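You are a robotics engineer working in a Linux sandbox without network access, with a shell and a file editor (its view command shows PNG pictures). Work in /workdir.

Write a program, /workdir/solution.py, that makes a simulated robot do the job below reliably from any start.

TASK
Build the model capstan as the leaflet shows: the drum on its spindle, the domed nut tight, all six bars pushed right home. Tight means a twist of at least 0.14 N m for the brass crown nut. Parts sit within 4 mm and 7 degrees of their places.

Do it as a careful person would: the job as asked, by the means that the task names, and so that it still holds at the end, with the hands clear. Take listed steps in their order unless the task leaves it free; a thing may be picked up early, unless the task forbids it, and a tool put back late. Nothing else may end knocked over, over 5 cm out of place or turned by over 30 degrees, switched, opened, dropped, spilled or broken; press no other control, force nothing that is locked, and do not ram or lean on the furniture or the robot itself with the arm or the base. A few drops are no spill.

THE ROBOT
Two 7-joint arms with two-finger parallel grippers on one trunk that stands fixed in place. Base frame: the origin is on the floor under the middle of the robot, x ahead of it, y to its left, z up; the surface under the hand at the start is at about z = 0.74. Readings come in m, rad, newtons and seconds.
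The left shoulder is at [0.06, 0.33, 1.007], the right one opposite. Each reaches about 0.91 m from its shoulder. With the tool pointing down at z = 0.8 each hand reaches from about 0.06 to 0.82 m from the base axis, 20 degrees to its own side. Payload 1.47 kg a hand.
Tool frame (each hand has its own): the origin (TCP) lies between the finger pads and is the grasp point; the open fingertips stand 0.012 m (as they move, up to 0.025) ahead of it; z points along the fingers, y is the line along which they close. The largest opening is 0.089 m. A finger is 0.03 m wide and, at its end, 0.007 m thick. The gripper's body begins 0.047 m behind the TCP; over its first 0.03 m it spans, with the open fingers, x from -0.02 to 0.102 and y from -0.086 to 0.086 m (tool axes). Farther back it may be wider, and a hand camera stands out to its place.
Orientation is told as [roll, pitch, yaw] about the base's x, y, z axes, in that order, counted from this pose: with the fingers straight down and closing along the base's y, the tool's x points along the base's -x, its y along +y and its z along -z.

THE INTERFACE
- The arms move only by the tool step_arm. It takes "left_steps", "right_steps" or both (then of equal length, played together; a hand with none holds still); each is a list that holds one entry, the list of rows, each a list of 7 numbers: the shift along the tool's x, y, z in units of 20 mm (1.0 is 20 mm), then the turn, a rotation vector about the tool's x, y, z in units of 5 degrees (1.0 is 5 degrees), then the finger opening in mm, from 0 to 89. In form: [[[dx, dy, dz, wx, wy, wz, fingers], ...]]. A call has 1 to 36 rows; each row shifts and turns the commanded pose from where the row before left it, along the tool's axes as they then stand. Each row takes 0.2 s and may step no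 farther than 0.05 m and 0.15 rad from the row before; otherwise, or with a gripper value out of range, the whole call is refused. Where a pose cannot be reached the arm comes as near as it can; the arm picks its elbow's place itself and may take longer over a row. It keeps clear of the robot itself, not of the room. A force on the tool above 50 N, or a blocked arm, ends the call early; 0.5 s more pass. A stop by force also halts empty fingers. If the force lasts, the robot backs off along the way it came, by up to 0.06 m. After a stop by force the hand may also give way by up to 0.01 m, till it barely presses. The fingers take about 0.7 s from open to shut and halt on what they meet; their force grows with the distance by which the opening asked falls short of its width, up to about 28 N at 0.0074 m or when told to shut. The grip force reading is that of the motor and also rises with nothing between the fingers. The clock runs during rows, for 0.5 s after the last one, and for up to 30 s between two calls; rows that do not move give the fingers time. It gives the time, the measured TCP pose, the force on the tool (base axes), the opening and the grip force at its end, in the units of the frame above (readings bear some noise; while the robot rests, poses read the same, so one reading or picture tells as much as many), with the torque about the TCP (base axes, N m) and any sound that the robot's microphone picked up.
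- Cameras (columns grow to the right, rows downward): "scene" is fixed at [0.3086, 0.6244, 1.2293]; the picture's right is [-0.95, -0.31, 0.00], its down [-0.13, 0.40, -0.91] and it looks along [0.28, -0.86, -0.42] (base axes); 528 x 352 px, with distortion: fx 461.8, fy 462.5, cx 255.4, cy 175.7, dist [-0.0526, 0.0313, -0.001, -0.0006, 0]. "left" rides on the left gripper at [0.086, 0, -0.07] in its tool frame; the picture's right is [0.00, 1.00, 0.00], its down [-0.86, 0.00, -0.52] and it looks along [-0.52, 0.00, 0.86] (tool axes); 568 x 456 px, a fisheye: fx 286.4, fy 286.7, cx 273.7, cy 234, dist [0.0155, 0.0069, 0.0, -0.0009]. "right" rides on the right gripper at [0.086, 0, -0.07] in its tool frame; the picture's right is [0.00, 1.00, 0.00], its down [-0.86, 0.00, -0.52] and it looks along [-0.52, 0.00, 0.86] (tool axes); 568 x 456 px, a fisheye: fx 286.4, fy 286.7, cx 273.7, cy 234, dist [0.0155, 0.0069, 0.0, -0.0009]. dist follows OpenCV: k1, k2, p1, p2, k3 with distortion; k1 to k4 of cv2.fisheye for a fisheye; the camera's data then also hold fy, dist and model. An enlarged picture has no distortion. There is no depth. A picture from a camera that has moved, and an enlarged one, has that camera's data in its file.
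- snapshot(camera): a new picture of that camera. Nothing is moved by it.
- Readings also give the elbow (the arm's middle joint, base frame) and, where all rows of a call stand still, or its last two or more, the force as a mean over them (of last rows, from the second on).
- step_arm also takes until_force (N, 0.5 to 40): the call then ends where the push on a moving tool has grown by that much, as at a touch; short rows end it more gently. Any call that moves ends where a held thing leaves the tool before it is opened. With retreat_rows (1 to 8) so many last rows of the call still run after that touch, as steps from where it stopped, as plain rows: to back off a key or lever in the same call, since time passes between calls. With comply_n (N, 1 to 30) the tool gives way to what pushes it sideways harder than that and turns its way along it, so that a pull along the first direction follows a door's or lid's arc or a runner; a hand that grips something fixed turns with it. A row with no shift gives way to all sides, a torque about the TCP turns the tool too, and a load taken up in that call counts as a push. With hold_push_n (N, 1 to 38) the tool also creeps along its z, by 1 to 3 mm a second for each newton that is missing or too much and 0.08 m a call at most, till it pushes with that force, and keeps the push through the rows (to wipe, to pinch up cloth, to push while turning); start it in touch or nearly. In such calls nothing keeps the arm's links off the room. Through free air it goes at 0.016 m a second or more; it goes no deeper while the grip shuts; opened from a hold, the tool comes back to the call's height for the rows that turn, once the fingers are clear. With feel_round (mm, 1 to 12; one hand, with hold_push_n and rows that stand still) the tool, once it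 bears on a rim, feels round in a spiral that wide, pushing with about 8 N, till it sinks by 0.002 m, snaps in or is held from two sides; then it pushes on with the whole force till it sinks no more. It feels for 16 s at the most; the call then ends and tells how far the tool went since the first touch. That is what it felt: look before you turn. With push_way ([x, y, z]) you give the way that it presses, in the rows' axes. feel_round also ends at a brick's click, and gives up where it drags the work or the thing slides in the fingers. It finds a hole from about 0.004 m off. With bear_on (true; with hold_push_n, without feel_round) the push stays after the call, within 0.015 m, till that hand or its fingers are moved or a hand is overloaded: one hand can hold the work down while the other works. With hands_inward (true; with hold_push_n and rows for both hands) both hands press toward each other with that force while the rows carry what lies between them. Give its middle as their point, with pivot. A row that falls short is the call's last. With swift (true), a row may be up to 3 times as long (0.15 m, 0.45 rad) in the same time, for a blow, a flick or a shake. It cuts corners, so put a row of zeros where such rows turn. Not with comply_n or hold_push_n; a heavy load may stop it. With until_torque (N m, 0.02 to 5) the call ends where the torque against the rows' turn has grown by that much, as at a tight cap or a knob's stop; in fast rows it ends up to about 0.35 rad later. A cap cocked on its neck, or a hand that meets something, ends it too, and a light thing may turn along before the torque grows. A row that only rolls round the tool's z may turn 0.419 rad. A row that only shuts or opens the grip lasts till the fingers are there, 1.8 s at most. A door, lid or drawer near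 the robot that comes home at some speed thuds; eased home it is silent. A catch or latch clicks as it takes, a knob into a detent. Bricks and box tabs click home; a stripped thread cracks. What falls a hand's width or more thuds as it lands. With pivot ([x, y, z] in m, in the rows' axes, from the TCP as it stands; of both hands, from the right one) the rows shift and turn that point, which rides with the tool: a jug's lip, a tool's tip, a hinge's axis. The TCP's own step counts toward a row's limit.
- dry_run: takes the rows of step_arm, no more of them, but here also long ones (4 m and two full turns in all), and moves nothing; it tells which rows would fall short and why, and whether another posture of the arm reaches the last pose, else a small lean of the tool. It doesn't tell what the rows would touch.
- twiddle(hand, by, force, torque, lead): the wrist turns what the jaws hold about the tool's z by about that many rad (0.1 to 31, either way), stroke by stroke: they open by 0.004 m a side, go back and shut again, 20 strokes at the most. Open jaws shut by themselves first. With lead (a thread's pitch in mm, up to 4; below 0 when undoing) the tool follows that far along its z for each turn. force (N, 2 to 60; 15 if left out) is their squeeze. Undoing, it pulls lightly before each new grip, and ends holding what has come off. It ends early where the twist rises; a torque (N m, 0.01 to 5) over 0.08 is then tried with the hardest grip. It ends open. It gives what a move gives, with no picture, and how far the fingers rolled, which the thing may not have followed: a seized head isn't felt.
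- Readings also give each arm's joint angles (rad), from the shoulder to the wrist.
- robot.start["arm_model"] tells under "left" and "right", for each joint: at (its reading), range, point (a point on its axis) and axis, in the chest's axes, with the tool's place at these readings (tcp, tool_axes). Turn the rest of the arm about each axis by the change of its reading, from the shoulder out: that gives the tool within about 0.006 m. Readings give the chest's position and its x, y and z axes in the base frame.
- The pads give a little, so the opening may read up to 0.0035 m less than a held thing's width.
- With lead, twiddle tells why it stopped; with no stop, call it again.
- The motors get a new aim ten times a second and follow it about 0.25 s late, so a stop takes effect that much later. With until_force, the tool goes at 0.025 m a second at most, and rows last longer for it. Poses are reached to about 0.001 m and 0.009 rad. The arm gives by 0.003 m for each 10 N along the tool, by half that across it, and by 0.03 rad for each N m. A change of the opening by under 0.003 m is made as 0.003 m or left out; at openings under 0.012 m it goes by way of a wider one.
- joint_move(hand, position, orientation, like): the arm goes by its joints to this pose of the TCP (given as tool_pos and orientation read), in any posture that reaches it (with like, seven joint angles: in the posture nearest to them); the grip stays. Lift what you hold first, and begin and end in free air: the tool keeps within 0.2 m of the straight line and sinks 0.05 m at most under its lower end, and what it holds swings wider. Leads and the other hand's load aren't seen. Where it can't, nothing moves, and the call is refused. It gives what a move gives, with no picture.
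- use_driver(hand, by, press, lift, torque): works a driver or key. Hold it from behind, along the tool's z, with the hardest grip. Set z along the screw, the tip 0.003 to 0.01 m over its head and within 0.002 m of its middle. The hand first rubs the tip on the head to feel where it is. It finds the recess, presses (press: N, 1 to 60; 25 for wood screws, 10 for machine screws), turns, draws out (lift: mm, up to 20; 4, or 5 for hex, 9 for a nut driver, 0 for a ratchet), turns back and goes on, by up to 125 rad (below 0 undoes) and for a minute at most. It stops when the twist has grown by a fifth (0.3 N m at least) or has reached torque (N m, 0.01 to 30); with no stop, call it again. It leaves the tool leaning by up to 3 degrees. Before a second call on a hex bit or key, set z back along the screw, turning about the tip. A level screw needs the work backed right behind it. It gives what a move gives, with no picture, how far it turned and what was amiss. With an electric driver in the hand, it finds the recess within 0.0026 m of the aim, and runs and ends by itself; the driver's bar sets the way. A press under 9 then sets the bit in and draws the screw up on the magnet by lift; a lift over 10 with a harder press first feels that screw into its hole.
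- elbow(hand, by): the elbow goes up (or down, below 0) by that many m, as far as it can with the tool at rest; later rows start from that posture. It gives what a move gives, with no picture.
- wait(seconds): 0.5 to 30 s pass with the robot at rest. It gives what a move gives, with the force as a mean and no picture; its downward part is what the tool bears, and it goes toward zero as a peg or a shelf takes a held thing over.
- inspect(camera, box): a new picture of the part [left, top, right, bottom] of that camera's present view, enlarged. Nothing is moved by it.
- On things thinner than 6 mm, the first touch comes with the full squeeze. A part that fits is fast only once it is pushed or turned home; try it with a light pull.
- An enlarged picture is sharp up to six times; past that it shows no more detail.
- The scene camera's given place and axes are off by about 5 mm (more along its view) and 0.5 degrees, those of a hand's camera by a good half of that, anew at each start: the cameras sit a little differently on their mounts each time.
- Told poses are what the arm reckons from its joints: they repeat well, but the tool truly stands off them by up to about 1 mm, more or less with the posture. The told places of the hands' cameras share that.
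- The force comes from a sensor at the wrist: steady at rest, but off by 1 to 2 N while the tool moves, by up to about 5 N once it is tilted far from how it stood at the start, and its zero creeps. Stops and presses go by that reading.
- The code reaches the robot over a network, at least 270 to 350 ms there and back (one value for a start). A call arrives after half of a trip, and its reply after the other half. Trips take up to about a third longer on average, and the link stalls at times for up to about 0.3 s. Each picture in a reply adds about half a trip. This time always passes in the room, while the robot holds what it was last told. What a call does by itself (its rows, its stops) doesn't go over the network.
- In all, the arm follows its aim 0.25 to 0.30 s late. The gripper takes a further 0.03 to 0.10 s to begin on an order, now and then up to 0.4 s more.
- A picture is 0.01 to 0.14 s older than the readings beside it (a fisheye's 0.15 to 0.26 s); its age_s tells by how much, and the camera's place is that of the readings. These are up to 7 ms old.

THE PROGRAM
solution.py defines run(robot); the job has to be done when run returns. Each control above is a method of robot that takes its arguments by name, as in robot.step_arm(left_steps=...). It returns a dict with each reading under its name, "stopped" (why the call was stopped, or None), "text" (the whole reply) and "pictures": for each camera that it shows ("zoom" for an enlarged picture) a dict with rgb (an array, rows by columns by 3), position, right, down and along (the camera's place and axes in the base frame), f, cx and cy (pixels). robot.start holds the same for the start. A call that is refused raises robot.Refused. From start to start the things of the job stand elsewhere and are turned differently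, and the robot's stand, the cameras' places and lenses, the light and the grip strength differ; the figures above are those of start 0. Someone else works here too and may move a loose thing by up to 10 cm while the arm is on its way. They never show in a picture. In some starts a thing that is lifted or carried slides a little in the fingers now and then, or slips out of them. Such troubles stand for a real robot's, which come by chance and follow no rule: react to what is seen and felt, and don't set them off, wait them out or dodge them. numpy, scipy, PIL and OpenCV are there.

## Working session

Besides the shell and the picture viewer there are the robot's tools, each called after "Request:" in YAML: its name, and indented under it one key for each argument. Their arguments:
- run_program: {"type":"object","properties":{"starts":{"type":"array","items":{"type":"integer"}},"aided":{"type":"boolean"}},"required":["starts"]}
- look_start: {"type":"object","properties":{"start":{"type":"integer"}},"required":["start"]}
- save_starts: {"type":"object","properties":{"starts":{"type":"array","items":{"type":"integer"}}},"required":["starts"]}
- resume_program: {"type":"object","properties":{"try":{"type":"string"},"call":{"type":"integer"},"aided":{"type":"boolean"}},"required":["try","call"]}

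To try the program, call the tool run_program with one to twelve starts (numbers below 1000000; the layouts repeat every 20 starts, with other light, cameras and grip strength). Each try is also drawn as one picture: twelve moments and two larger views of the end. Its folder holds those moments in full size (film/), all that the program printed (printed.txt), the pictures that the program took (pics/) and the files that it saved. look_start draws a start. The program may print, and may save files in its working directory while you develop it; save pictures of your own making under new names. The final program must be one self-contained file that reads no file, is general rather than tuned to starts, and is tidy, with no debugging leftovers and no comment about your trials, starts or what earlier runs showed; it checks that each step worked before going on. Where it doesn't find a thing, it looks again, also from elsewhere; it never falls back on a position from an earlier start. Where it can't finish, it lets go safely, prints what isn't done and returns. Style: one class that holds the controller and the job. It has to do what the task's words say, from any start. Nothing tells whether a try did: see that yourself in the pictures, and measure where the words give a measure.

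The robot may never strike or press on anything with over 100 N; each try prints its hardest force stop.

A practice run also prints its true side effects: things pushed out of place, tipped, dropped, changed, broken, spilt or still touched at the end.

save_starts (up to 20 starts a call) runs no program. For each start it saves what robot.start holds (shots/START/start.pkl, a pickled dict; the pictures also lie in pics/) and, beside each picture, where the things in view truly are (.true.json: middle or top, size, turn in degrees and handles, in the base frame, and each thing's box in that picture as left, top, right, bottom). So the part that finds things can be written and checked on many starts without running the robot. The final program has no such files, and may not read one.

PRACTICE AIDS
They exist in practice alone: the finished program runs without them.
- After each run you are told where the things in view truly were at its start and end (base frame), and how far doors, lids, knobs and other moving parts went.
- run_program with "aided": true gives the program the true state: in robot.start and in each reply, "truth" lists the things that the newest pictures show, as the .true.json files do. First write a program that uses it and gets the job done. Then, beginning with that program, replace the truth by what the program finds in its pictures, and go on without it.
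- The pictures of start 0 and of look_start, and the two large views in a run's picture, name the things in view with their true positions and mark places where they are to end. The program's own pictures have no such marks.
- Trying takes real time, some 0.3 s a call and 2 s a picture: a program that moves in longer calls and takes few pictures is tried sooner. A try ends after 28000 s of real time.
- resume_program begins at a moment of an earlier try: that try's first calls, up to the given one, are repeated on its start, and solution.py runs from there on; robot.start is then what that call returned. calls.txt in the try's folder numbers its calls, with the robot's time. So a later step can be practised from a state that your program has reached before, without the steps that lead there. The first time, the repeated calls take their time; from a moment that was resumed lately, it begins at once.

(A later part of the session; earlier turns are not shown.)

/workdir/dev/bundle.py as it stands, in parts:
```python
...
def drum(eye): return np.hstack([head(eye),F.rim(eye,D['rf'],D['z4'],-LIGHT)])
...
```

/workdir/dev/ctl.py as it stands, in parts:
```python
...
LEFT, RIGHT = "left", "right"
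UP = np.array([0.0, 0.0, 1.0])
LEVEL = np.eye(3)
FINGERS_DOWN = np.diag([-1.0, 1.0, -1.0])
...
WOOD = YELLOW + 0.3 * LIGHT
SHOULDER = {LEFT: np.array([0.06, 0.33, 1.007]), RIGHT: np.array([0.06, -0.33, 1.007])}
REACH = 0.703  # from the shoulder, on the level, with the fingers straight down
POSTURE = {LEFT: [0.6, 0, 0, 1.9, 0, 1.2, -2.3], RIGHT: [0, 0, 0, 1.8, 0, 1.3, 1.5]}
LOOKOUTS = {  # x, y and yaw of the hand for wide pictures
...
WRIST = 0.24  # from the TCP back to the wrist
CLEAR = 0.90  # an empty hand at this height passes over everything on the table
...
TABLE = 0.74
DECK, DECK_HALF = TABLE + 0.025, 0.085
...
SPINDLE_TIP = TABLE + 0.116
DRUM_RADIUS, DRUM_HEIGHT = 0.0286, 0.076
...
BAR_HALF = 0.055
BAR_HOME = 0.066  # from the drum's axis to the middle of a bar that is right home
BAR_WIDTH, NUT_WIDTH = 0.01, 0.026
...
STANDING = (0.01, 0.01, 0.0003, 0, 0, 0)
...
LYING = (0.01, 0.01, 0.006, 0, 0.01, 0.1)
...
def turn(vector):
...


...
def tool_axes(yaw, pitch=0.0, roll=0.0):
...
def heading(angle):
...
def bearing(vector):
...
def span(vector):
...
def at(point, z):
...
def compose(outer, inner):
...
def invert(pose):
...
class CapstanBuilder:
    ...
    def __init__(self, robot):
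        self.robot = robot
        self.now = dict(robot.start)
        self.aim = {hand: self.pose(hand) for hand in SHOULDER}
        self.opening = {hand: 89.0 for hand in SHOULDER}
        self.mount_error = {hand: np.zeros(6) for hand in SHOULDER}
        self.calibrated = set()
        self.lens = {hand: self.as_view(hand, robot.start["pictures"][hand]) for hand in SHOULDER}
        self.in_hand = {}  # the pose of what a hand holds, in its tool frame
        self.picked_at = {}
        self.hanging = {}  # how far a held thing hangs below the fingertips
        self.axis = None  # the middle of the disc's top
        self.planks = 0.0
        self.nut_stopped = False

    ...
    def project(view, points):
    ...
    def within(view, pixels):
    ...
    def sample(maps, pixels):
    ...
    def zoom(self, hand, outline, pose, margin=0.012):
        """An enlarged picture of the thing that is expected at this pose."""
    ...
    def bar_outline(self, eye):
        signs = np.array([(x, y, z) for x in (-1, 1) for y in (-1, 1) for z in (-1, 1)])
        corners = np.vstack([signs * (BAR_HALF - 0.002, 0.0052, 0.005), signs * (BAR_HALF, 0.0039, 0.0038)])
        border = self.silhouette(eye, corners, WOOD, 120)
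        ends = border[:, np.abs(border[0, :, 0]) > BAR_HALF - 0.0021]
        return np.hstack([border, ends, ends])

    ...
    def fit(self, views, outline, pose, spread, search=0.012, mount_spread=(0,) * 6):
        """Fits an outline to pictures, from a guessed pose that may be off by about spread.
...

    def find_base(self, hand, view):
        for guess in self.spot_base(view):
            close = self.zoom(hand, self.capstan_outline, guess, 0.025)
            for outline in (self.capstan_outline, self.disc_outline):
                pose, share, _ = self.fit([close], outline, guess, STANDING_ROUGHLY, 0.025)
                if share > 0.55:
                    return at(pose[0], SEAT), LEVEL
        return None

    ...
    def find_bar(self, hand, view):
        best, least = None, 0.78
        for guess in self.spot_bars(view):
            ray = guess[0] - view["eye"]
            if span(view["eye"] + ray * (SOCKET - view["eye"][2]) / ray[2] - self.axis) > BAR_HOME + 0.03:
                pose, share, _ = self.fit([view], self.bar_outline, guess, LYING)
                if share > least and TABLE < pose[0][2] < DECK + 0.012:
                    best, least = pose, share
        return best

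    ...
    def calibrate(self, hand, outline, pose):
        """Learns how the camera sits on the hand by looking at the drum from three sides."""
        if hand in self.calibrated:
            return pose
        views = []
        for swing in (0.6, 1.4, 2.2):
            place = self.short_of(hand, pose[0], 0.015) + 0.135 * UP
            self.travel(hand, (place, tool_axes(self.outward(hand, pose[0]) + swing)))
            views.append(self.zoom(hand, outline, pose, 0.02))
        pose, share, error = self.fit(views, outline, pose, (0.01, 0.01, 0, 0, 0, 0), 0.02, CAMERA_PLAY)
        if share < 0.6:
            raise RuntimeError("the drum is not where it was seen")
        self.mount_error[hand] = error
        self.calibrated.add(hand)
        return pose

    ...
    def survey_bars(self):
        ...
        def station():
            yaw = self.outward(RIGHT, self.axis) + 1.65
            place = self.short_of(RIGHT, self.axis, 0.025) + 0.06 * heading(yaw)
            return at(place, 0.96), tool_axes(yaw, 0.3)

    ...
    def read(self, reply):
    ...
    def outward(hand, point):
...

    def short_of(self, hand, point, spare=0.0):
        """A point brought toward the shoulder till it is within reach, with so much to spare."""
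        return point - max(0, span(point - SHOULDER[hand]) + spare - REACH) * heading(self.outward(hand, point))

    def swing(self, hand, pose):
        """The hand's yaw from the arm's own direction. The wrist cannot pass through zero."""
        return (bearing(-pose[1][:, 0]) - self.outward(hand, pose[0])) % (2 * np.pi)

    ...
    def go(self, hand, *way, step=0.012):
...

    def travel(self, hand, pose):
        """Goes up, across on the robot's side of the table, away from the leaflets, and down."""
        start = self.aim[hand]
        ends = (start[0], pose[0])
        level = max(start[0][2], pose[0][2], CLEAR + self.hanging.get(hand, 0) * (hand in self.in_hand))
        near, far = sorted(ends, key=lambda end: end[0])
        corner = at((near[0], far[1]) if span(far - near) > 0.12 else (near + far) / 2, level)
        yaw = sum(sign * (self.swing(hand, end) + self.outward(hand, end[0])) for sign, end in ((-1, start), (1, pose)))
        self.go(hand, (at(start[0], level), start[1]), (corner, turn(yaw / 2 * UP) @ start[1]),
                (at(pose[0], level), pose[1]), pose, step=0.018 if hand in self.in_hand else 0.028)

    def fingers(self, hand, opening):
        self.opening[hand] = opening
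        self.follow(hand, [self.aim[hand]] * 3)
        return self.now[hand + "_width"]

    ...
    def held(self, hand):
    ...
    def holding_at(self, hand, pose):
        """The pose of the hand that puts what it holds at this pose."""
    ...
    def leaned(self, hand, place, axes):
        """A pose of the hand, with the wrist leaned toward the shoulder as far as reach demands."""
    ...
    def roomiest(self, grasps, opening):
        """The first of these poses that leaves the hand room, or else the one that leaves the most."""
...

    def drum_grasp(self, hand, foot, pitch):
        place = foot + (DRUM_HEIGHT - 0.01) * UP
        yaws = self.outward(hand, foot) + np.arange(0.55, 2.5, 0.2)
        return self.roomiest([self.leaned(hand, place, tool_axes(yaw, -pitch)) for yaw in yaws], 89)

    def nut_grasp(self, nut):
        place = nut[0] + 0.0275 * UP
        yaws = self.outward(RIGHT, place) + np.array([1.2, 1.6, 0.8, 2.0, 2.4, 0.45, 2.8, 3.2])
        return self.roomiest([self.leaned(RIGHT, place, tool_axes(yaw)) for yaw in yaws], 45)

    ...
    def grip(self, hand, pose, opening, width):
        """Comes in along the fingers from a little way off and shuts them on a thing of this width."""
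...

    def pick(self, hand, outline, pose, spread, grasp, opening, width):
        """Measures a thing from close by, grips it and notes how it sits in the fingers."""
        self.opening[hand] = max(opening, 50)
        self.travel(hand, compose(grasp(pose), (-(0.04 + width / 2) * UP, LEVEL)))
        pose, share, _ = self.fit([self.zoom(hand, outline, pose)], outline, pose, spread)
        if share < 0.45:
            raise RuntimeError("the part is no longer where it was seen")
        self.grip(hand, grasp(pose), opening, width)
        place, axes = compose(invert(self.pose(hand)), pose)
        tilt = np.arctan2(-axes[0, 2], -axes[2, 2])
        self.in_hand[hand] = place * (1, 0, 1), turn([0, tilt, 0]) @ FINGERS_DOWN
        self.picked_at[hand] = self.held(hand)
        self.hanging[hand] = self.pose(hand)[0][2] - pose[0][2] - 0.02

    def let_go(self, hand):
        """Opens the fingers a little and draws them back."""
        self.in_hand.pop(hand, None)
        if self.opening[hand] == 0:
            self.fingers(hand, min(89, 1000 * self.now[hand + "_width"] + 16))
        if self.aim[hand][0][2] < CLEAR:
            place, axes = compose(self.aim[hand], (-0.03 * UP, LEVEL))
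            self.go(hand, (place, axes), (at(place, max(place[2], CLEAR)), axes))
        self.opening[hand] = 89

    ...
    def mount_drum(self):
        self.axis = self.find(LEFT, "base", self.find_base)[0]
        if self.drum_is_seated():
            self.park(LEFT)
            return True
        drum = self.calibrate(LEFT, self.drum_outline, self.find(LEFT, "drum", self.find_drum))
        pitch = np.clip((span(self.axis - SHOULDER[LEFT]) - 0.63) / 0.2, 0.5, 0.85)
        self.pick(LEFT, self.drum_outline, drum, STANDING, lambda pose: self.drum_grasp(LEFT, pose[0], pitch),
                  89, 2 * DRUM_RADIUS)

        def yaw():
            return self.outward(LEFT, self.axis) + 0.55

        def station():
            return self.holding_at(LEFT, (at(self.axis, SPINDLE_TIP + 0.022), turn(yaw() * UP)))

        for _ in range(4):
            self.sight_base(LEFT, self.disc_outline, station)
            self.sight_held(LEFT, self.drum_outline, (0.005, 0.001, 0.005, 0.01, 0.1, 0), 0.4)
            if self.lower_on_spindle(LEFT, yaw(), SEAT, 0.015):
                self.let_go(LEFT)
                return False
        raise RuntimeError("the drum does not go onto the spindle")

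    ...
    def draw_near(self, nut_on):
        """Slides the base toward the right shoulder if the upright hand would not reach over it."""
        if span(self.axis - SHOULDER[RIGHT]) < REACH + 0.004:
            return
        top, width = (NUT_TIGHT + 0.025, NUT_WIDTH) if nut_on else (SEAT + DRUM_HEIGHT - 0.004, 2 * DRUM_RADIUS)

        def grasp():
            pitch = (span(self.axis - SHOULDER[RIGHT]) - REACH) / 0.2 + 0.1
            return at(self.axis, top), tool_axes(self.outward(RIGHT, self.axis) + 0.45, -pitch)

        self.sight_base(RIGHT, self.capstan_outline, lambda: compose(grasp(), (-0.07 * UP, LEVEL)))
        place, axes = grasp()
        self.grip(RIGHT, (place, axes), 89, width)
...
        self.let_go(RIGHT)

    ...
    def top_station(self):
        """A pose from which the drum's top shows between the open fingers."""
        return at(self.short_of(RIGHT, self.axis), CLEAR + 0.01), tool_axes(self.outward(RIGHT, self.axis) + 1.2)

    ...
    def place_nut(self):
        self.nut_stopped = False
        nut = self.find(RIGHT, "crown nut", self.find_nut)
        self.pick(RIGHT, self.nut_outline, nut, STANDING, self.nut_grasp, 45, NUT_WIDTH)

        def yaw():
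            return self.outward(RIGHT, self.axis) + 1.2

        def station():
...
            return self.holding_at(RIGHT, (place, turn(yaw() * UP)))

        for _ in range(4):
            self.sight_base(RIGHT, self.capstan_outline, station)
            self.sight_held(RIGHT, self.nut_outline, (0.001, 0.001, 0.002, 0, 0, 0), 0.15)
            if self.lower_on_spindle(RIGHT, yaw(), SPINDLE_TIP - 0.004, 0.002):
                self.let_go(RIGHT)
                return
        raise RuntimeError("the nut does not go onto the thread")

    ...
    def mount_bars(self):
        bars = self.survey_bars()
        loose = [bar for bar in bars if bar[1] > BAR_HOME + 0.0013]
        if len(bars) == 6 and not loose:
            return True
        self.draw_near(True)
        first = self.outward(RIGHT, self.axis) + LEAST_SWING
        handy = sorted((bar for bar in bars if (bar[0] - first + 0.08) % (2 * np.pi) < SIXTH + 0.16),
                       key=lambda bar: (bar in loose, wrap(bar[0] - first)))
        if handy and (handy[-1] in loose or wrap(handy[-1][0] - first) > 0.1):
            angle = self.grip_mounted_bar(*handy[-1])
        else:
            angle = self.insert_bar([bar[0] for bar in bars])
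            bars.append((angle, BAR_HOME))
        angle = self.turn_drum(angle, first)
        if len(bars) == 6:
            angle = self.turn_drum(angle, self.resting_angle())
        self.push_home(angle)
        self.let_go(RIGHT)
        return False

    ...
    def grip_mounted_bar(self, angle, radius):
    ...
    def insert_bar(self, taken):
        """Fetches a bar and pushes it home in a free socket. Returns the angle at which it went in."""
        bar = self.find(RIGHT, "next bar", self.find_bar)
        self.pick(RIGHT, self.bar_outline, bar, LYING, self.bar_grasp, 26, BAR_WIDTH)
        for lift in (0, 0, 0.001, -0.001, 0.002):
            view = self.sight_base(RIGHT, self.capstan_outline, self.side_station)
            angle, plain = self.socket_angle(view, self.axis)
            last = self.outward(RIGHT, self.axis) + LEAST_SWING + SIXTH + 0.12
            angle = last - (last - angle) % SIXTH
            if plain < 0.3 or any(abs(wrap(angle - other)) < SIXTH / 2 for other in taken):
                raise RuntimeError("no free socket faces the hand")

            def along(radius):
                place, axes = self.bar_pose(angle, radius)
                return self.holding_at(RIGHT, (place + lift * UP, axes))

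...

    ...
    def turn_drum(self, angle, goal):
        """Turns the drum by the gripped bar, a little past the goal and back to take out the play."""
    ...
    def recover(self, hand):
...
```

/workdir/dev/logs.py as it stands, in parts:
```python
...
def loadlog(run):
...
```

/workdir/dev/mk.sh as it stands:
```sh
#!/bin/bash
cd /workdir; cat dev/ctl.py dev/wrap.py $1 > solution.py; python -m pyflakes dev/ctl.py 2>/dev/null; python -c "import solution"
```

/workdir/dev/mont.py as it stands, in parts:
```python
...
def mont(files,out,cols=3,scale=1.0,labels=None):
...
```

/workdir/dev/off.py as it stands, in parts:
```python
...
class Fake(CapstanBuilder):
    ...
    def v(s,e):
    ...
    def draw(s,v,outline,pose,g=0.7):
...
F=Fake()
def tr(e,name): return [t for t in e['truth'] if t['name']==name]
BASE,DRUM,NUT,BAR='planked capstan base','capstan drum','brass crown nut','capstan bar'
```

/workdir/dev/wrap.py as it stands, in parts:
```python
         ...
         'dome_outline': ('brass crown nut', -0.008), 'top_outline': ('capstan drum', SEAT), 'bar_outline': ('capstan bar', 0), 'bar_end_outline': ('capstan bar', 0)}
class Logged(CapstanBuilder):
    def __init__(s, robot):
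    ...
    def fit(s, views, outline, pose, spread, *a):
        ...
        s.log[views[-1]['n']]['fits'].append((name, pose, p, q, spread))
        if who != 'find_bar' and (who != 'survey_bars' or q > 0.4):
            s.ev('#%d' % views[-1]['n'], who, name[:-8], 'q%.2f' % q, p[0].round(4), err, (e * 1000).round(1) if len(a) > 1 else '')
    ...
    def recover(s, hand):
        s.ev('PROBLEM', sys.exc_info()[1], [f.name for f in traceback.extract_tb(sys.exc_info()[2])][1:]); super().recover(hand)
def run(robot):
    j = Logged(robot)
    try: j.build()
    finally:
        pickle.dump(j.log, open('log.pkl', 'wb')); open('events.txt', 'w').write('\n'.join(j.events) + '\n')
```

View /workdir/dev/a.png

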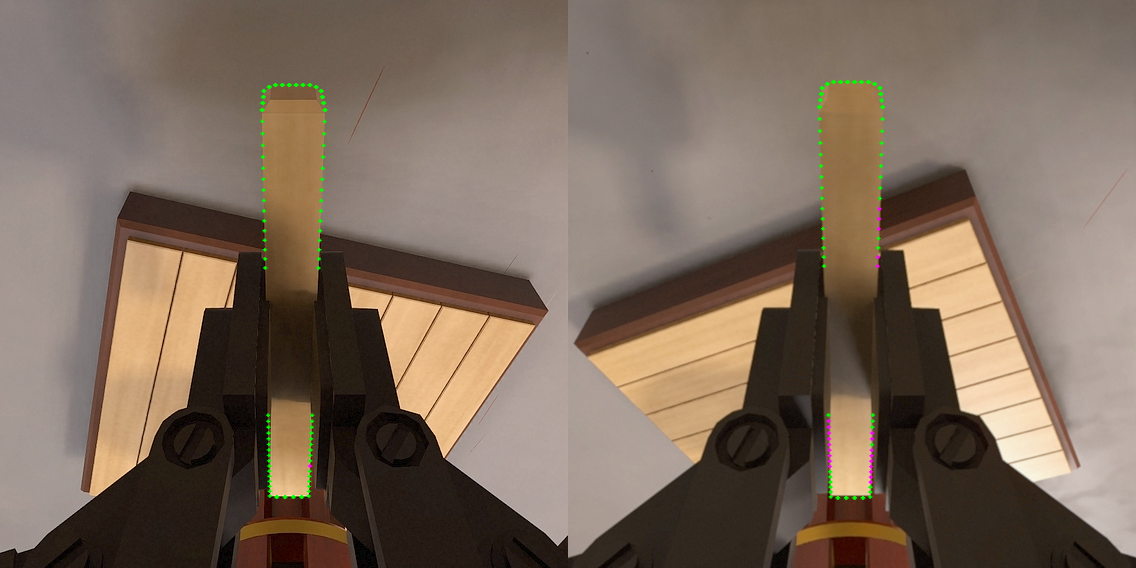

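```bash
cd /workdir/dev; python - <<'E'
s=open('ctl.py').read()
def rep(a,b,n=1):
    global s
    assert s.count(a)>=1,a
    if n==1: assert s.count(a)==1,a
    s=s.replace(a,b)
rep("REACH = 0.703  # from the shoulder, on the level, with the fingers straight down\n",
    "ARM = 0.712  # from the shoulder to the wrist, nearly stretched\nREACH = 0.703  # on the level, at the capstan's height, with the fingers straight down\n")
rep("(BAR_HALF - 0.002, 0.0052, 0.005)","(BAR_HALF - 0.002, 0.005, 0.005)")
rep(s[s.index("    def short_of"):s.index("    def swing")],'''    def reachable(self, hand, pose):
        """A pose of the hand, brought toward the shoulder if the arm is too short for it."""
        wrist = pose[0] - WRIST * pose[1][:, 2] - SHOULDER[hand]
        beyond = span(wrist) - np.sqrt(ARM ** 2 - wrist[2] ** 2)
        return pose[0] - max(0, beyond) * heading(bearing(wrist)), pose[1]

''')
rep(s[s.index("    def travel"):s.index("    def fingers")],'''    def travel(self, hand, pose):
        """Goes up, across on the robot's side of the table, away from the leaflets, and down."""
        start = self.aim[hand]
        clear = CLEAR + self.hanging[hand] * (hand in self.in_hand)
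        ends = [at(end[0], max(end[0][2], clear)) for end in (start, pose)]
        near, far = sorted(ends, key=lambda end: end[0])
        corner = (near + far) / 2
        if span(far - near) > 0.12:
            corner = np.array([near[0], far[1], max(near[2], far[2])])
        before, after = [self.swing(hand, end) + self.outward(hand, end[0]) for end in (start, pose)]
        way = [(ends[0], start[1]), (corner, turn((after - before) / 2 * UP) @ start[1]), (ends[1], pose[1]), pose]
        self.go(hand, *[self.reachable(hand, stop) for stop in way], step=0.018 if hand in self.in_hand else 0.028)

''')
rep("self.hanging = {}  #","self.hanging = {hand: 0.0 for hand in SHOULDER}  #")
rep('''            place = self.short_of(hand, pose[0], 0.015) + 0.135 * UP
            self.travel(hand, (place, tool_axes(self.outward(hand, pose[0]) + swing)))''','''            self.travel(hand, (pose[0] + 0.135 * UP, tool_axes(self.outward(hand, pose[0]) + swing)))''')
rep('''            place = self.short_of(RIGHT, self.axis, 0.025) + 0.06 * heading(yaw)
            return at(place, 0.96), tool_axes(yaw, 0.3)''','''            return at(self.axis + 0.06 * heading(yaw), 0.96), tool_axes(yaw, 0.3)''')
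rep("return at(self.short_of(RIGHT, self.axis), CLEAR + 0.01)","return at(self.axis, CLEAR + 0.01)")
rep('''            place = at(self.short_of(RIGHT, self.axis), SPINDLE_TIP + 0.02)
            return self.holding_at(RIGHT, (place, turn(yaw() * UP)))''','''            return self.holding_at(RIGHT, (at(self.axis, SPINDLE_TIP + 0.02), turn(yaw() * UP)))''')
rep('''        self.go(RIGHT, (self.short_of(RIGHT, place), axes), step=0.004)
        self.axis = self.short_of(RIGHT, self.axis)
''','''        pull = (REACH - 0.002 - span(self.axis - SHOULDER[RIGHT])) * heading(self.outward(RIGHT, self.axis))
        self.go(RIGHT, (place + pull, axes), step=0.004)
        self.axis = self.axis + pull
''')
rep(s[s.index("    def pick("):s.index("    def let_go")],'''    def close_up(self, hand, outline, pose, spread, grasp, least):
        """Measures a thing from just over the place where it is to be gripped. Returns view and pose."""
        self.opening[hand] = 89 if hand == LEFT else 50
        self.travel(hand, compose(grasp(pose), (-(0.07 if hand == LEFT else 0.05) * UP, LEVEL)))
        view = self.zoom(hand, outline, pose, 0.025)
        pose, share, _ = self.fit([view], outline, pose, spread)
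        if share < least:
            raise RuntimeError("the part is no longer where it was seen")
        return view, pose

    def pick(self, hand, pose, grasp, opening, width):
        """Grips the thing at this pose and notes how it sits in the fingers."""
        self.grip(hand, grasp(pose), opening, width)
        place, axes = compose(invert(self.pose(hand)), pose)
        tilt = np.arctan2(-axes[0, 2], -axes[2, 2])
        self.in_hand[hand] = place * (1, 0, 1), turn([0, tilt, 0]) @ FINGERS_DOWN
        self.picked_at[hand] = self.held(hand)
        self.hanging[hand] = self.pose(hand)[0][2] - pose[0][2] - 0.02

''')
rep('''        self.pick(LEFT, self.drum_outline, drum, STANDING, lambda pose: self.drum_grasp(LEFT, pose[0], pitch),
                  89, 2 * DRUM_RADIUS)
''','''        drum = self.close_up(LEFT, self.drum_outline, drum, STANDING, self.drum_grasp, 0.45)[1]
        self.pick(LEFT, drum, self.drum_grasp, 89, 2 * DRUM_RADIUS)
''')
rep("        pitch = np.clip((span(self.axis - SHOULDER[LEFT]) - 0.63) / 0.2, 0.5, 0.85)\n","")
rep(s[s.index("    def drum_grasp"):s.index("    def nut_grasp")],'''    def drum_grasp(self, drum):
        """The hand leans back by as much as it will need to reach over the spindle."""
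        place = drum[0] + (DRUM_HEIGHT - 0.01) * UP
        lean = np.clip((span(self.axis - SHOULDER[LEFT]) - 0.63) / 0.2, 0.5, 0.85)
        yaws = self.outward(LEFT, place) + np.arange(0.55, 2.5, 0.2)
        return self.roomiest([self.leaned(LEFT, place, tool_axes(yaw, -lean)) for yaw in yaws], 89)

''')
rep('''        self.pick(RIGHT, self.nut_outline, nut, STANDING, self.nut_grasp, 45, NUT_WIDTH)
''','''        nut = self.close_up(RIGHT, self.nut_outline, nut, STANDING, self.nut_grasp, 0.5)[1]
        self.pick(RIGHT, nut, self.nut_grasp, 45, NUT_WIDTH)
''')
rep('''        self.pick(RIGHT, self.bar_outline, bar, LYING, self.bar_grasp, 26, BAR_WIDTH)
''','''        view, bar = self.close_up(RIGHT, self.bar_outline, bar, LYING, self.bar_grasp, 0.7)
        if not self.has_ends(view, bar):
            raise RuntimeError("what looked like a bar is too long")
        self.pick(RIGHT, bar, self.bar_grasp, 26, BAR_WIDTH)
''')
rep('''    def find_base(self''','''    def has_ends(self, view, bar):
        """Whether a strip is seen to end where a bar does: the bar rest's rails are as wide, but run on."""
        lengths = np.outer((-1, 1), BAR_HALF + np.linspace(0.008, 0.02, 5)).ravel()
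        beyond = np.array([[(x, y, 0) for x in lengths] for y in (-0.012, 0, 0.012)])
        pixels = self.project(view, bar[0] + beyond @ bar[1].T)
        left, middle, right = self.sample(view["maps"], pixels) @ WOOD
        ridge = np.median((middle - np.maximum(left, right)).reshape(2, -1), axis=1)
        return self.within(view, pixels).all() and ridge.max() < 0.1

    def find_base(self''')
rep("if share > least and TABLE < pose[0][2] < DECK + 0.012:","if share > least and TABLE < pose[0][2] < DECK + 0.012 and self.has_ends(view, pose):")
rep("bar[1] > BAR_HOME + 0.0013]","bar[1] > BAR_HOME + 0.0018]")
rep('''            angle = self.grip_mounted_bar(*handy[-1])
''','''            angle = self.grip_mounted_bar(*handy[-1])
            loose = [bar for bar in loose if bar != handy[-1]]
''')
rep('''        if len(bars) == 6:
            angle = self.turn_drum(angle, self.resting''','''        if len(bars) == 6 and not loose:
            angle = self.turn_drum(angle, self.resting''')
open('ctl.py','w').write(s)
w=open('wrap.py').read()
w=w.replace("super().recover(hand)","super().recover(hand)\n        s.depth += 1\n        if s.depth >= LIMIT: raise KeyboardInterrupt").replace("    finally:","    except KeyboardInterrupt: print('dev limit')\n    finally:").replace("class Logged","LIMIT = 4\nclass Logged")
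w=w.replace("if who != 'find_bar' and (who != 'survey_bars' or q > 0.4):","if who != 'find_bar' and (who != 'survey_bars' or 0.3 < q < 0.9):")
w=w.replace("l[:110]","l.replace('the force on the tool changed by as much as was asked; the commanded pose now', '')[:110].split('  l')[0]")
open('wrap.py','w').write(w)
E
./mk.sh; cat > b2.py <<'E'
from off import *
import ctl
def ridge(view,bar):
    lengths = np.outer((-1, 1), BAR_HALF + np.linspace(0.008, 0.02, 5)).ravel()
    beyond = np.array([[(x, y, 0) for x in lengths] for y in (-0.012, 0, 0.012)])
    pixels = F.project(view, bar[0] + beyond @ bar[1].T)
    left, middle, right = F.sample(view["maps"], pixels) @ WOOD
    return np.median((middle - np.maximum(left, right)).reshape(2, -1), axis=1).max(), F.within(view,pixels).all()
T=[];N=[]
for r in ('017_start0','017_start2'):
    log=loadlog(r)
    for i,e in enumerate(log[:130]):
        if e['tag'] in('findW',) and e['fits'] and e['fits'][0][0]=='bar_outline':
            F.mount_error[e['hand']]=e['error']; v=F.v(e)
            for n,g,p,q,_ in e['fits']:
                p,q,_=F.fit([v],F.bar_outline,g,LYING)
                d=min(np.linalg.norm(np.array(t['centre'])-p[0]) for t in tr(e,BAR)); rr,ok=ridge(v,p)
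                if ok and (q>0.6 or d<0.008): (T if d<0.008 else N).append((round(float(q),2),round(float(rr),2)))
print('true',np.percentile(T,[0,5,50,95,100],axis=0).T); print('false',sorted(N)[::-1][:25])
E
python b2.py
```

```text
true [[ 0.93  0.93  0.94  0.99  0.99]
 [-0.02 -0.01 -0.01  0.    0.  ]]
false [(0.91, 0.11), (0.91, 0.1), (0.91, 0.09), (0.91, 0.07), (0.91, 0.06), (0.91, 0.03), (0.9, 0.09), (0.9, 0.07), (0.9, 0.07), (0.9, 0.07), (0.9, 0.07), (0.9, 0.06), (0.89, 0.07), (0.89, 0.04), (0.89, 0.03), (0.88, 0.06), (0.88, 0.05), (0.87, 0.05), (0.84, 0.07), (0.83, 0.17), (0.83, 0.14), (0.83, 0.13), (0.83, 0.12), (0.83, 0.1), (0.82, 0.46)]
```

```bash
cd /workdir/dev; cat >> b2.py <<'E'
ims=[];lab=[]
for r in ('017_start0','017_start2'):
    log=loadlog(r)
    for i,e in enumerate(log[:130]):
        if e['tag'] in('findW',) and e['fits'] and e['fits'][0][0]=='bar_outline':
            F.mount_error[e['hand']]=e['error']; v=F.v(e)
            for n,g,p,q,_ in e['fits']:
                p,q,_=F.fit([v],F.bar_outline,g,LYING)
                d=min(np.linalg.norm(np.array(t['centre'])-p[0]) for t in tr(e,BAR)); rr,ok=ridge(v,p)
                if ok and q>0.78 and d>0.008 and rr<0.1:
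                    print(r,i,p[0].round(3),round(q,2),round(rr,2),round(d,3)); c=F.project(v,p[0]).astype(int)
                    im=F.draw(v,F.bar_outline,p); im=cv2.copyMakeBorder(im,100,100,100,100,0)[c[1]:c[1]+200,c[0]:c[0]+200]; ims.append(im); lab.append(i)
mont(ims[::2][:8],'a.png',4,1.4,lab[::2])
E
python b2.py | tail -n +4
```

```text
017_start0 45 [0.753 0.089 0.761] 0.78 -0.01 0.35
017_start0 75 [ 0.584 -0.28   0.755] 0.89 0.04 0.176
017_start0 75 [ 0.723 -0.318  0.757] 0.81 0.08 0.056
017_start0 75 [ 0.714 -0.255  0.755] 0.79 0.1 0.051
017_start0 79 [ 0.584 -0.28   0.755] 0.9 0.07 0.177
017_start0 79 [ 0.723 -0.318  0.757] 0.82 0.08 0.055
017_start0 83 [ 0.584 -0.279  0.753] 0.88 0.05 0.176
017_start0 83 [ 0.724 -0.317  0.757] 0.81 0.09 0.055
017_start0 87 [ 0.596 -0.342  0.753] 0.9 0.09 0.177
017_start0 87 [ 0.584 -0.279  0.752] 0.84 0.07 0.176
017_start0 87 [ 0.722 -0.318  0.758] 0.81 0.09 0.057
017_start0 91 [ 0.584 -0.279  0.754] 0.87 0.05 0.176
017_start0 91 [ 0.722 -0.318  0.758] 0.81 0.08 0.056
017_start0 95 [ 0.584 -0.279  0.754] 0.9 0.06 0.176
017_start0 95 [ 0.723 -0.318  0.758] 0.81 0.1 0.055
017_start0 99 [ 0.584 -0.279  0.753] 0.9 0.07 0.176
017_start0 99 [ 0.723 -0.318  0.758] 0.82 0.09 0.056
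017_start0 103 [0.752 0.089 0.761] 0.78 0.0 0.228
017_start0 103 [ 0.584 -0.279  0.753] 0.89 0.07 0.176
017_start0 107 [ 0.595 -0.342  0.752] 0.91 0.07 0.177
017_start0 107 [ 0.584 -0.28   0.754] 0.88 0.06 0.176
017_start0 107 [ 0.723 -0.318  0.758] 0.81 0.07 0.056
017_start0 111 [ 0.584 -0.279  0.753] 0.9 0.07 0.176
017_start0 111 [ 0.723 -0.318  0.758] 0.82 0.09 0.056
017_start0 115 [ 0.584 -0.279  0.753] 0.91 0.03 0.176
017_start0 115 [ 0.723 -0.318  0.758] 0.81 0.1 0.056
017_start0 119 [ 0.583 -0.279  0.753] 0.91 0.06 0.177
017_start0 119 [ 0.724 -0.318  0.757] 0.81 0.1 0.055
017_start0 123 [ 0.584 -0.28   0.755] 0.89 0.03 0.176
017_start0 123 [ 0.714 -0.255  0.755] 0.81 0.09 0.051
017_start0 123 [0.754 0.094 0.758] 0.78 0.0 0.232
017_start0 127 [ 0.596 -0.342  0.753] 0.91 0.09 0.177
017_start0 127 [ 0.584 -0.279  0.752] 0.9 0.07 0.176
017_start2 49 [ 0.55  -0.252  0.753] 0.81 0.06 0.057
017_start2 63 [ 0.559 -0.248  0.756] 0.82 0.07 0.057
017_start2 78 [ 0.554 -0.248  0.757] 0.82 0.0 0.058
```

View /workdir/dev/a.png

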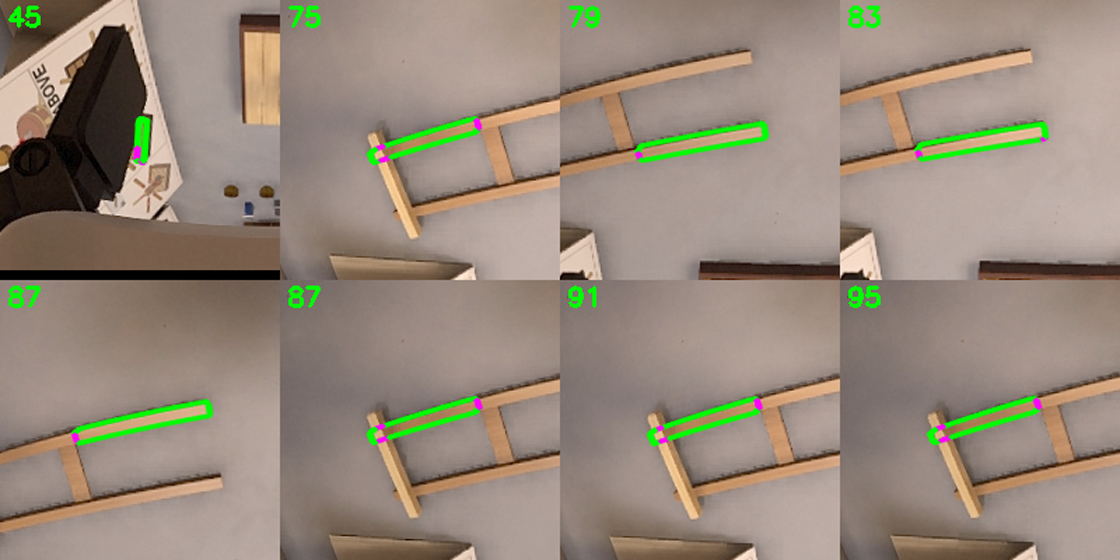

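```bash
cd /workdir/dev; sed -i 's/middle - np.maximum(left, right)/middle - (left + right) \/ 2/' b2.py ctl.py; sed -i 's/best, least = None, 0.78/best, least = None, 0.83/; s/ridge.max() < 0.1$/ridge.max() < 0.07/' ctl.py; sed -i 's/if ok and (q>0.6 or d<0.008)/if ok and (q>0.8 or d<0.008)/; s/sorted(N)\[::-1\]\[:25\]/sorted(N,key=lambda n:n[1])[:12]/' b2.py; python b2.py 2>&1| head -4; ./mk.sh
```

```text
true [[ 0.93    0.93    0.94    0.99    0.99  ]
 [-0.01   -0.0035  0.      0.01    0.01  ]]
false [(0.91, 0.18), (0.89, 0.19), (0.88, 0.19), (0.89, 0.19), (0.87, 0.2), (0.9, 0.21), (0.84, 0.21), (0.9, 0.21), (0.9, 0.21), (0.89, 0.21), (0.88, 0.21), (0.9, 0.21)]
017_start0 45 [0.753 0.089 0.761] 0.78 0.04 0.35
```

Request:
run_program:
  starts: [0,2,9,13,14,7]
  aided: true

```text
start 0: the program ran to its end; ended at 746 s after 285 calls; force stops 0; side effects: none; picture: runs/018_start0/film.png
truly, at the start (base frame, m): planked capstan base middle [0.51, -0.052, 0.798], turned -93.0 degrees; capstan drum middle [0.552, 0.104, 0.778], turned -97.0 degrees; capstan bar middle [0.554, -0.316, 0.757], turned -77.0 degrees; capstan bar middle [0.595, -0.308, 0.757], turned -82.0 degrees; capstan bar middle [0.636, -0.3, 0.757], turned -78.0 degrees; capstan bar middle [0.677, -0.292, 0.757], turned -76.0 degrees; capstan bar middle [0.719, -0.284, 0.757], turned -81.0 degrees; capstan bar middle [0.76, -0.276, 0.757], turned -79.0 degrees; brass crown nut middle [0.504, -0.181, 0.748], turned 45.0 degrees; orange funnel middle [0.508, 0.26, 0.761], turned -90.0 degrees; brass thumb nut middle [0.573, 0.26, 0.748], turned 90.0 degrees; safety goggles middle [0.15, -0.7, 0.987], turned -180.0 degrees; brass thumb nut middle [0.635, 0.26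, 0.748], turned 90.0 degrees; towing winch middle [0.441, 0.335, 0.753], turned -96.0 degrees; ballast bar middle [0.503, 0.335, 0.748], turned -93.0 degrees; ballast bar middle [0.553, 0.335, 0.748], turned -87.0 degrees
truly, at the end (base frame, m): planked capstan base middle [0.51, -0.051, 0.798], turned -92.0 degrees; capstan drum middle [0.51, -0.051, 0.807], turned -93.0 degrees; capstan bar middle [0.566, -0.087, 0.83], turned -33.0 degrees; capstan bar middle [0.57, -0.021, 0.83], turned 26.0 degrees; capstan bar middle [0.452, -0.083, 0.83], turned -150.0 degrees; capstan bar middle [0.514, 0.015, 0.83], turned 87.0 degrees; capstan bar middle [0.454, -0.016, 0.83], turned 149.0 degrees; capstan bar middle [0.507, -0.117, 0.83], turned -93.0 degrees; brass crown nut middle [0.51, -0.051, 0.854], turned 58.0 degrees; towing winch middle [0.441, 0.335, 0.753], turned -96.0 degrees; bar rest middle [0.657, -0.296, 0.746], turned -79.0 degrees; orange funnel middle [0.508, 0.26, 0.761], turned -90.0 degrees; green tugboat deck middle [0.411, 0.562, 0.754], turned -90.0 degrees; ballast bar middle [0.553, 0.335, 0.748], turned -87.0 degrees; brass thumb nut middle [0.573, 0.26, 0.748], turned 90.0 degrees; blue rudder servo middle [0.608, 0.335, 0.754], turned -80.0 degrees
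the capstan is built

start 2: the program ran to its end; ended at 899 s after 353 calls; force stops 0; side effects: none; picture: runs/018_start2/film.png
truly, at the start (base frame, m): planked capstan base middle [0.64, -0.025, 0.798], turned -141.0 degrees; capstan drum middle [0.672, 0.155, 0.778], turned -60.0 degrees; capstan bar middle [0.52, -0.299, 0.757], turned -73.0 degrees; capstan bar middle [0.561, -0.288, 0.757], turned -78.0 degrees; capstan bar middle [0.601, -0.277, 0.757], turned -74.0 degrees; capstan bar middle [0.642, -0.265, 0.757], turned -72.0 degrees; capstan bar middle [0.682, -0.254, 0.757], turned -77.0 degrees; capstan bar middle [0.723, -0.243, 0.757], turned -75.0 degrees; brass crown nut middle [0.474, 0.059, 0.748], turned 148.0 degrees; bar rest middle [0.621, -0.271, 0.746], turned -75.0 degrees; orange funnel middle [0.558, 0.31, 0.761], turned -90.0 degrees; brass thumb nut middle [0.623, 0.31, 0.748], turned 90.0 degrees; safety goggles middle [0.2, -0.65, 0.987], turned 180.0 degrees; towing winch middle [0.491, 0.385, 0.753], turned -96.0 degrees; ballast bar middle [0.553, 0.385, 0.748], turned -93.0 degrees; brass thumb nut middle [0.685, 0.31, 0.748], turned 90.0 degrees
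truly, at the end (base frame, m): planked capstan base middle [0.638, -0.024, 0.798], turned -141.0 degrees; capstan drum middle [0.638, -0.024, 0.807], turned -21.0 degrees; capstan bar middle [0.7, -0.049, 0.83], turned -23.0 degrees; capstan bar middle [0.691, 0.016, 0.83], turned 36.0 degrees; capstan bar middle [0.63, 0.042, 0.83], turned 96.0 degrees; capstan bar middle [0.576, -0.001, 0.83], turned 160.0 degrees; capstan bar middle [0.587, -0.067, 0.83], turned -139.0 degrees; capstan bar middle [0.648, -0.089, 0.83], turned -81.0 degrees; brass crown nut middle [0.638, -0.024, 0.854], turned 132.0 degrees; bar rest middle [0.621, -0.271, 0.746], turned -75.0 degrees; towing winch middle [0.491, 0.385, 0.753], turned -96.0 degrees; orange funnel middle [0.558, 0.31, 0.761], turned -90.0 degrees; ballast bar middle [0.553, 0.385, 0.748], turned -93.0 degrees; ballast bar middle [0.603, 0.385, 0.748], turned -87.0 degrees; brass thumb nut middle [0.623, 0.31, 0.748], turned 90.0 degrees; blue rudder servo middle [0.658, 0.385, 0.754], turned -80.0 degrees
the capstan is built

start 9: the program ran to its end; ended at 802 s after 318 calls; force stops 0; side effects: none; picture: runs/018_start9/film.png
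truly, at the start (base frame, m): planked capstan base middle [0.709, -0.016, 0.798], turned -12.0 degrees; capstan drum middle [0.723, 0.191, 0.778], turned -93.0 degrees; capstan bar middle [0.548, -0.258, 0.757], turned -81.0 degrees; capstan bar middle [0.589, -0.253, 0.757], turned -86.0 degrees; capstan bar middle [0.631, -0.248, 0.757], turned -82.0 degrees; capstan bar middle [0.673, -0.243, 0.757], turned -80.0 degrees; capstan bar middle [0.714, -0.238, 0.757], turned -85.0 degrees; capstan bar middle [0.756, -0.233, 0.757], turned -83.0 degrees; brass crown nut middle [0.564, -0.054, 0.748], turned 58.0 degrees; safety goggles middle [0.25, -0.65, 0.987], turned -180.0 degrees; bar rest middle [0.652, -0.246, 0.746], turned -83.0 degrees
truly, at the end (base frame, m): planked capstan base middle [0.692, -0.023, 0.798], turned -13.0 degrees; capstan drum middle [0.692, -0.023, 0.807], turned -12.0 degrees; capstan bar middle [0.738, 0.026, 0.83], turned 45.0 degrees; capstan bar middle [0.756, -0.038, 0.83], turned -13.0 degrees; capstan bar middle [0.649, -0.073, 0.83], turned -129.0 degrees; capstan bar middle [0.673, 0.041, 0.83], turned 105.0 degrees; capstan bar middle [0.627, -0.01, 0.83], turned 169.0 degrees; capstan bar middle [0.712, -0.086, 0.83], turned -72.0 degrees; brass crown nut middle [0.692, -0.023, 0.854], turned -37.0 degrees; bar rest middle [0.652, -0.246, 0.746], turned -83.0 degrees; towing winch middle [0.541, 0.385, 0.753], turned -96.0 degrees; orange funnel middle [0.608, 0.31, 0.761], turned -90.0 degrees; ballast bar middle [0.603, 0.385, 0.748], turned -93.0 degrees; ballast bar middle [0.653, 0.385, 0.748], turned -87.0 degrees; brass thumb nut middle [0.673, 0.31, 0.748], turned 90.0 degrees; safety goggles middle [0.25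, -0.65, 0.987], turned -180.0 degrees
the capstan is built

start 13: the program ran to its end; ended at 809 s after 315 calls; force stops 0; side effects: none; picture: runs/018_start13/film.png
truly, at the start (base frame, m): planked capstan base middle [0.704, -0.005, 0.798], turned -164.0 degrees; capstan drum middle [0.643, 0.183, 0.778], turned -135.0 degrees; capstan bar middle [0.575, -0.191, 0.757], turned -94.0 degrees; capstan bar middle [0.617, -0.195, 0.757], turned -99.0 degrees; capstan bar middle [0.659, -0.199, 0.757], turned -95.0 degrees; capstan bar middle [0.701, -0.204, 0.757], turned -93.0 degrees; capstan bar middle [0.743, -0.208, 0.757], turned -98.0 degrees; capstan bar middle [0.784, -0.212, 0.757], turned -96.0 degrees; brass crown nut middle [0.493, -0.099, 0.748], turned -130.0 degrees; orange funnel middle [0.608, 0.31, 0.761], turned -90.0 degrees; safety goggles middle [0.25, -0.65, 0.987], turned -180.0 degrees; towing winch middle [0.541, 0.385, 0.753], turned -96.0 degrees; brass thumb nut middle [0.673, 0.31, 0.748], turned 90.0 degrees; ballast bar middle [0.603, 0.385, 0.748], turned -93.0 degrees; ballast bar middle [0.653, 0.385, 0.748], turned -87.0 degrees; bar rest middle [0.68, -0.202, 0.746], turned -96.0 degrees
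truly, at the end (base frame, m): planked capstan base middle [0.687, -0.005, 0.798], turned -165.0 degrees; capstan drum middle [0.687, -0.005, 0.807], turned -106.0 degrees; capstan bar middle [0.751, 0.012, 0.83], turned 15.0 degrees; capstan bar middle [0.734, -0.052, 0.83], turned -45.0 degrees; capstan bar middle [0.64, 0.043, 0.83], turned 135.0 degrees; capstan bar middle [0.705, 0.06, 0.83], turned 74.0 degrees; capstan bar middle [0.623, -0.022, 0.83], turned -164.0 degrees; capstan bar middle [0.669, -0.068, 0.83], turned -105.0 degrees; brass crown nut middle [0.687, -0.005, 0.854], turned -127.0 degrees; bar rest middle [0.68, -0.202, 0.746], turned -96.0 degrees; towing winch middle [0.541, 0.385, 0.753], turned -96.0 degrees; orange funnel middle [0.608, 0.31, 0.761], turned -90.0 degrees; ballast bar middle [0.653, 0.385, 0.748], turned -87.0 degrees; brass thumb nut middle [0.673, 0.31, 0.748], turned 90.0 degrees; safety goggles middle [0.25, -0.65, 0.987], turned -180.0 degrees; blue rudder servo middle [0.708, 0.385, 0.754], turned -80.0 degrees
drum on the spindle: the part slipped out of the fingers
the capstan is built

start 14: the program ran to its end; ended at 868 s after 342 calls; force stops 0; side effects: none; picture: runs/018_start14/film.png
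truly, at the start (base frame, m): planked capstan base middle [0.538, -0.111, 0.798], turned -91.0 degrees; capstan drum middle [0.574, 0.03, 0.778], turned 90.0 degrees; capstan bar middle [0.395, -0.297, 0.757], turned -97.0 degrees; capstan bar middle [0.437, -0.304, 0.757], turned -102.0 degrees; capstan bar middle [0.478, -0.311, 0.757], turned -98.0 degrees; capstan bar middle [0.52, -0.318, 0.757], turned -96.0 degrees; capstan bar middle [0.561, -0.325, 0.757], turned -101.0 degrees; capstan bar middle [0.603, -0.331, 0.757], turned -99.0 degrees; brass crown nut middle [0.389, -0.093, 0.748], turned -134.0 degrees; bar rest middle [0.499, -0.314, 0.746], turned -99.0 degrees; capstan leaflet middle [0.745, 0.064, 0.873], turned -90.0 degrees; orange funnel middle [0.458, 0.26, 0.761], turned -90.0 degrees; brass thumb nut middle [0.523, 0.26, 0.748], turned 90.0 degrees; brass thumb nut middle [0.585, 0.26, 0.748], turned 90.0 degrees; ballast bar middle [0.453, 0.335, 0.748], turned -93.0 degrees; ballast bar middle [0.503, 0.335, 0.748], turned -87.0 degrees
truly, at the end (base frame, m): planked capstan base middle [0.538, -0.11, 0.798], turned -91.0 degrees; capstan drum middle [0.538, -0.109, 0.807], turned 149.0 degrees; capstan bar middle [0.542, -0.043, 0.83], turned 86.0 degrees; capstan bar middle [0.594, -0.145, 0.83], turned -32.0 degrees; capstan bar middle [0.597, -0.079, 0.83], turned 26.0 degrees; capstan bar middle [0.537, -0.176, 0.83], turned -91.0 degrees; capstan bar middle [0.481, -0.075, 0.83], turned 149.0 degrees; capstan bar middle [0.48, -0.142, 0.83], turned -150.0 degrees; brass crown nut middle [0.538, -0.11, 0.854], turned 146.0 degrees; towing winch middle [0.391, 0.335, 0.753], turned -96.0 degrees; bar rest middle [0.499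, -0.314, 0.746], turned -99.0 degrees; ballast bar middle [0.453, 0.335, 0.748], turned -93.0 degrees; orange funnel middle [0.458, 0.26, 0.761], turned -90.0 degrees; ballast bar middle [0.503, 0.335, 0.748], turned -87.0 degrees; green tugboat deck middle [0.361, 0.562, 0.754], turned -90.0 degrees; brass thumb nut middle [0.523, 0.26, 0.748], turned 90.0 degrees
the capstan is built

start 7: the program ran to its end; ended at 950 s after 397 calls; force stops 0; side effects: none; picture: runs/018_start7/film.png
truly, at the start (base frame, m): planked capstan base middle [0.58, -0.008, 0.798], turned -144.0 degrees; capstan drum middle [0.52, 0.163, 0.778], turned -89.0 degrees; capstan bar middle [0.467, -0.265, 0.757], turned -73.0 degrees; capstan bar middle [0.508, -0.254, 0.757], turned -78.0 degrees; capstan bar middle [0.548, -0.244, 0.757], turned -74.0 degrees; capstan bar middle [0.589, -0.233, 0.757], turned -72.0 degrees; capstan bar middle [0.629, -0.222, 0.757], turned -77.0 degrees; capstan bar middle [0.67, -0.211, 0.757], turned -75.0 degrees; brass crown nut middle [0.42, -0.035, 0.748], turned 82.0 degrees; orange funnel middle [0.508, 0.31, 0.761], turned -90.0 degrees; bar rest middle [0.569, -0.238, 0.746], turned -75.0 degrees; brass thumb nut middle [0.573, 0.31, 0.748], turned 90.0 degrees; brass thumb nut middle [0.635, 0.31, 0.748], turned 90.0 degrees; towing winch middle [0.441, 0.385, 0.753], turned -96.0 degrees; ballast bar middle [0.503, 0.385, 0.748], turned -93.0 degrees; ballast bar middle [0.553, 0.385, 0.748], turned -87.0 degrees
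truly, at the end (base frame, m): planked capstan base middle [0.576, -0.002, 0.798], turned -144.0 degrees; capstan drum middle [0.576, -0.002, 0.807], turned -26.0 degrees; capstan bar middle [0.636, -0.029, 0.83], turned -23.0 degrees; capstan bar middle [0.57, 0.065, 0.83], turned 96.0 degrees; capstan bar middle [0.63, 0.037, 0.83], turned 36.0 degrees; capstan bar middle [0.515, 0.026, 0.83], turned 156.0 degrees; capstan bar middle [0.522, -0.041, 0.83], turned -143.0 degrees; capstan bar middle [0.582, -0.068, 0.83], turned -84.0 degrees; brass crown nut middle [0.576, -0.002, 0.854], turned -9.0 degrees; bar rest middle [0.569, -0.238, 0.746], turned -75.0 degrees; towing winch middle [0.441, 0.385, 0.753], turned -96.0 degrees; orange funnel middle [0.508, 0.31, 0.761], turned -90.0 degrees; ballast bar middle [0.503, 0.385, 0.748], turned -93.0 degrees; ballast bar middle [0.553, 0.385, 0.748], turned -87.0 degrees; brass thumb nut middle [0.573, 0.31, 0.748], turned 90.0 degrees; green tugboat deck middle [0.411, 0.612, 0.754], turned -90.0 degrees
the capstan is built
```

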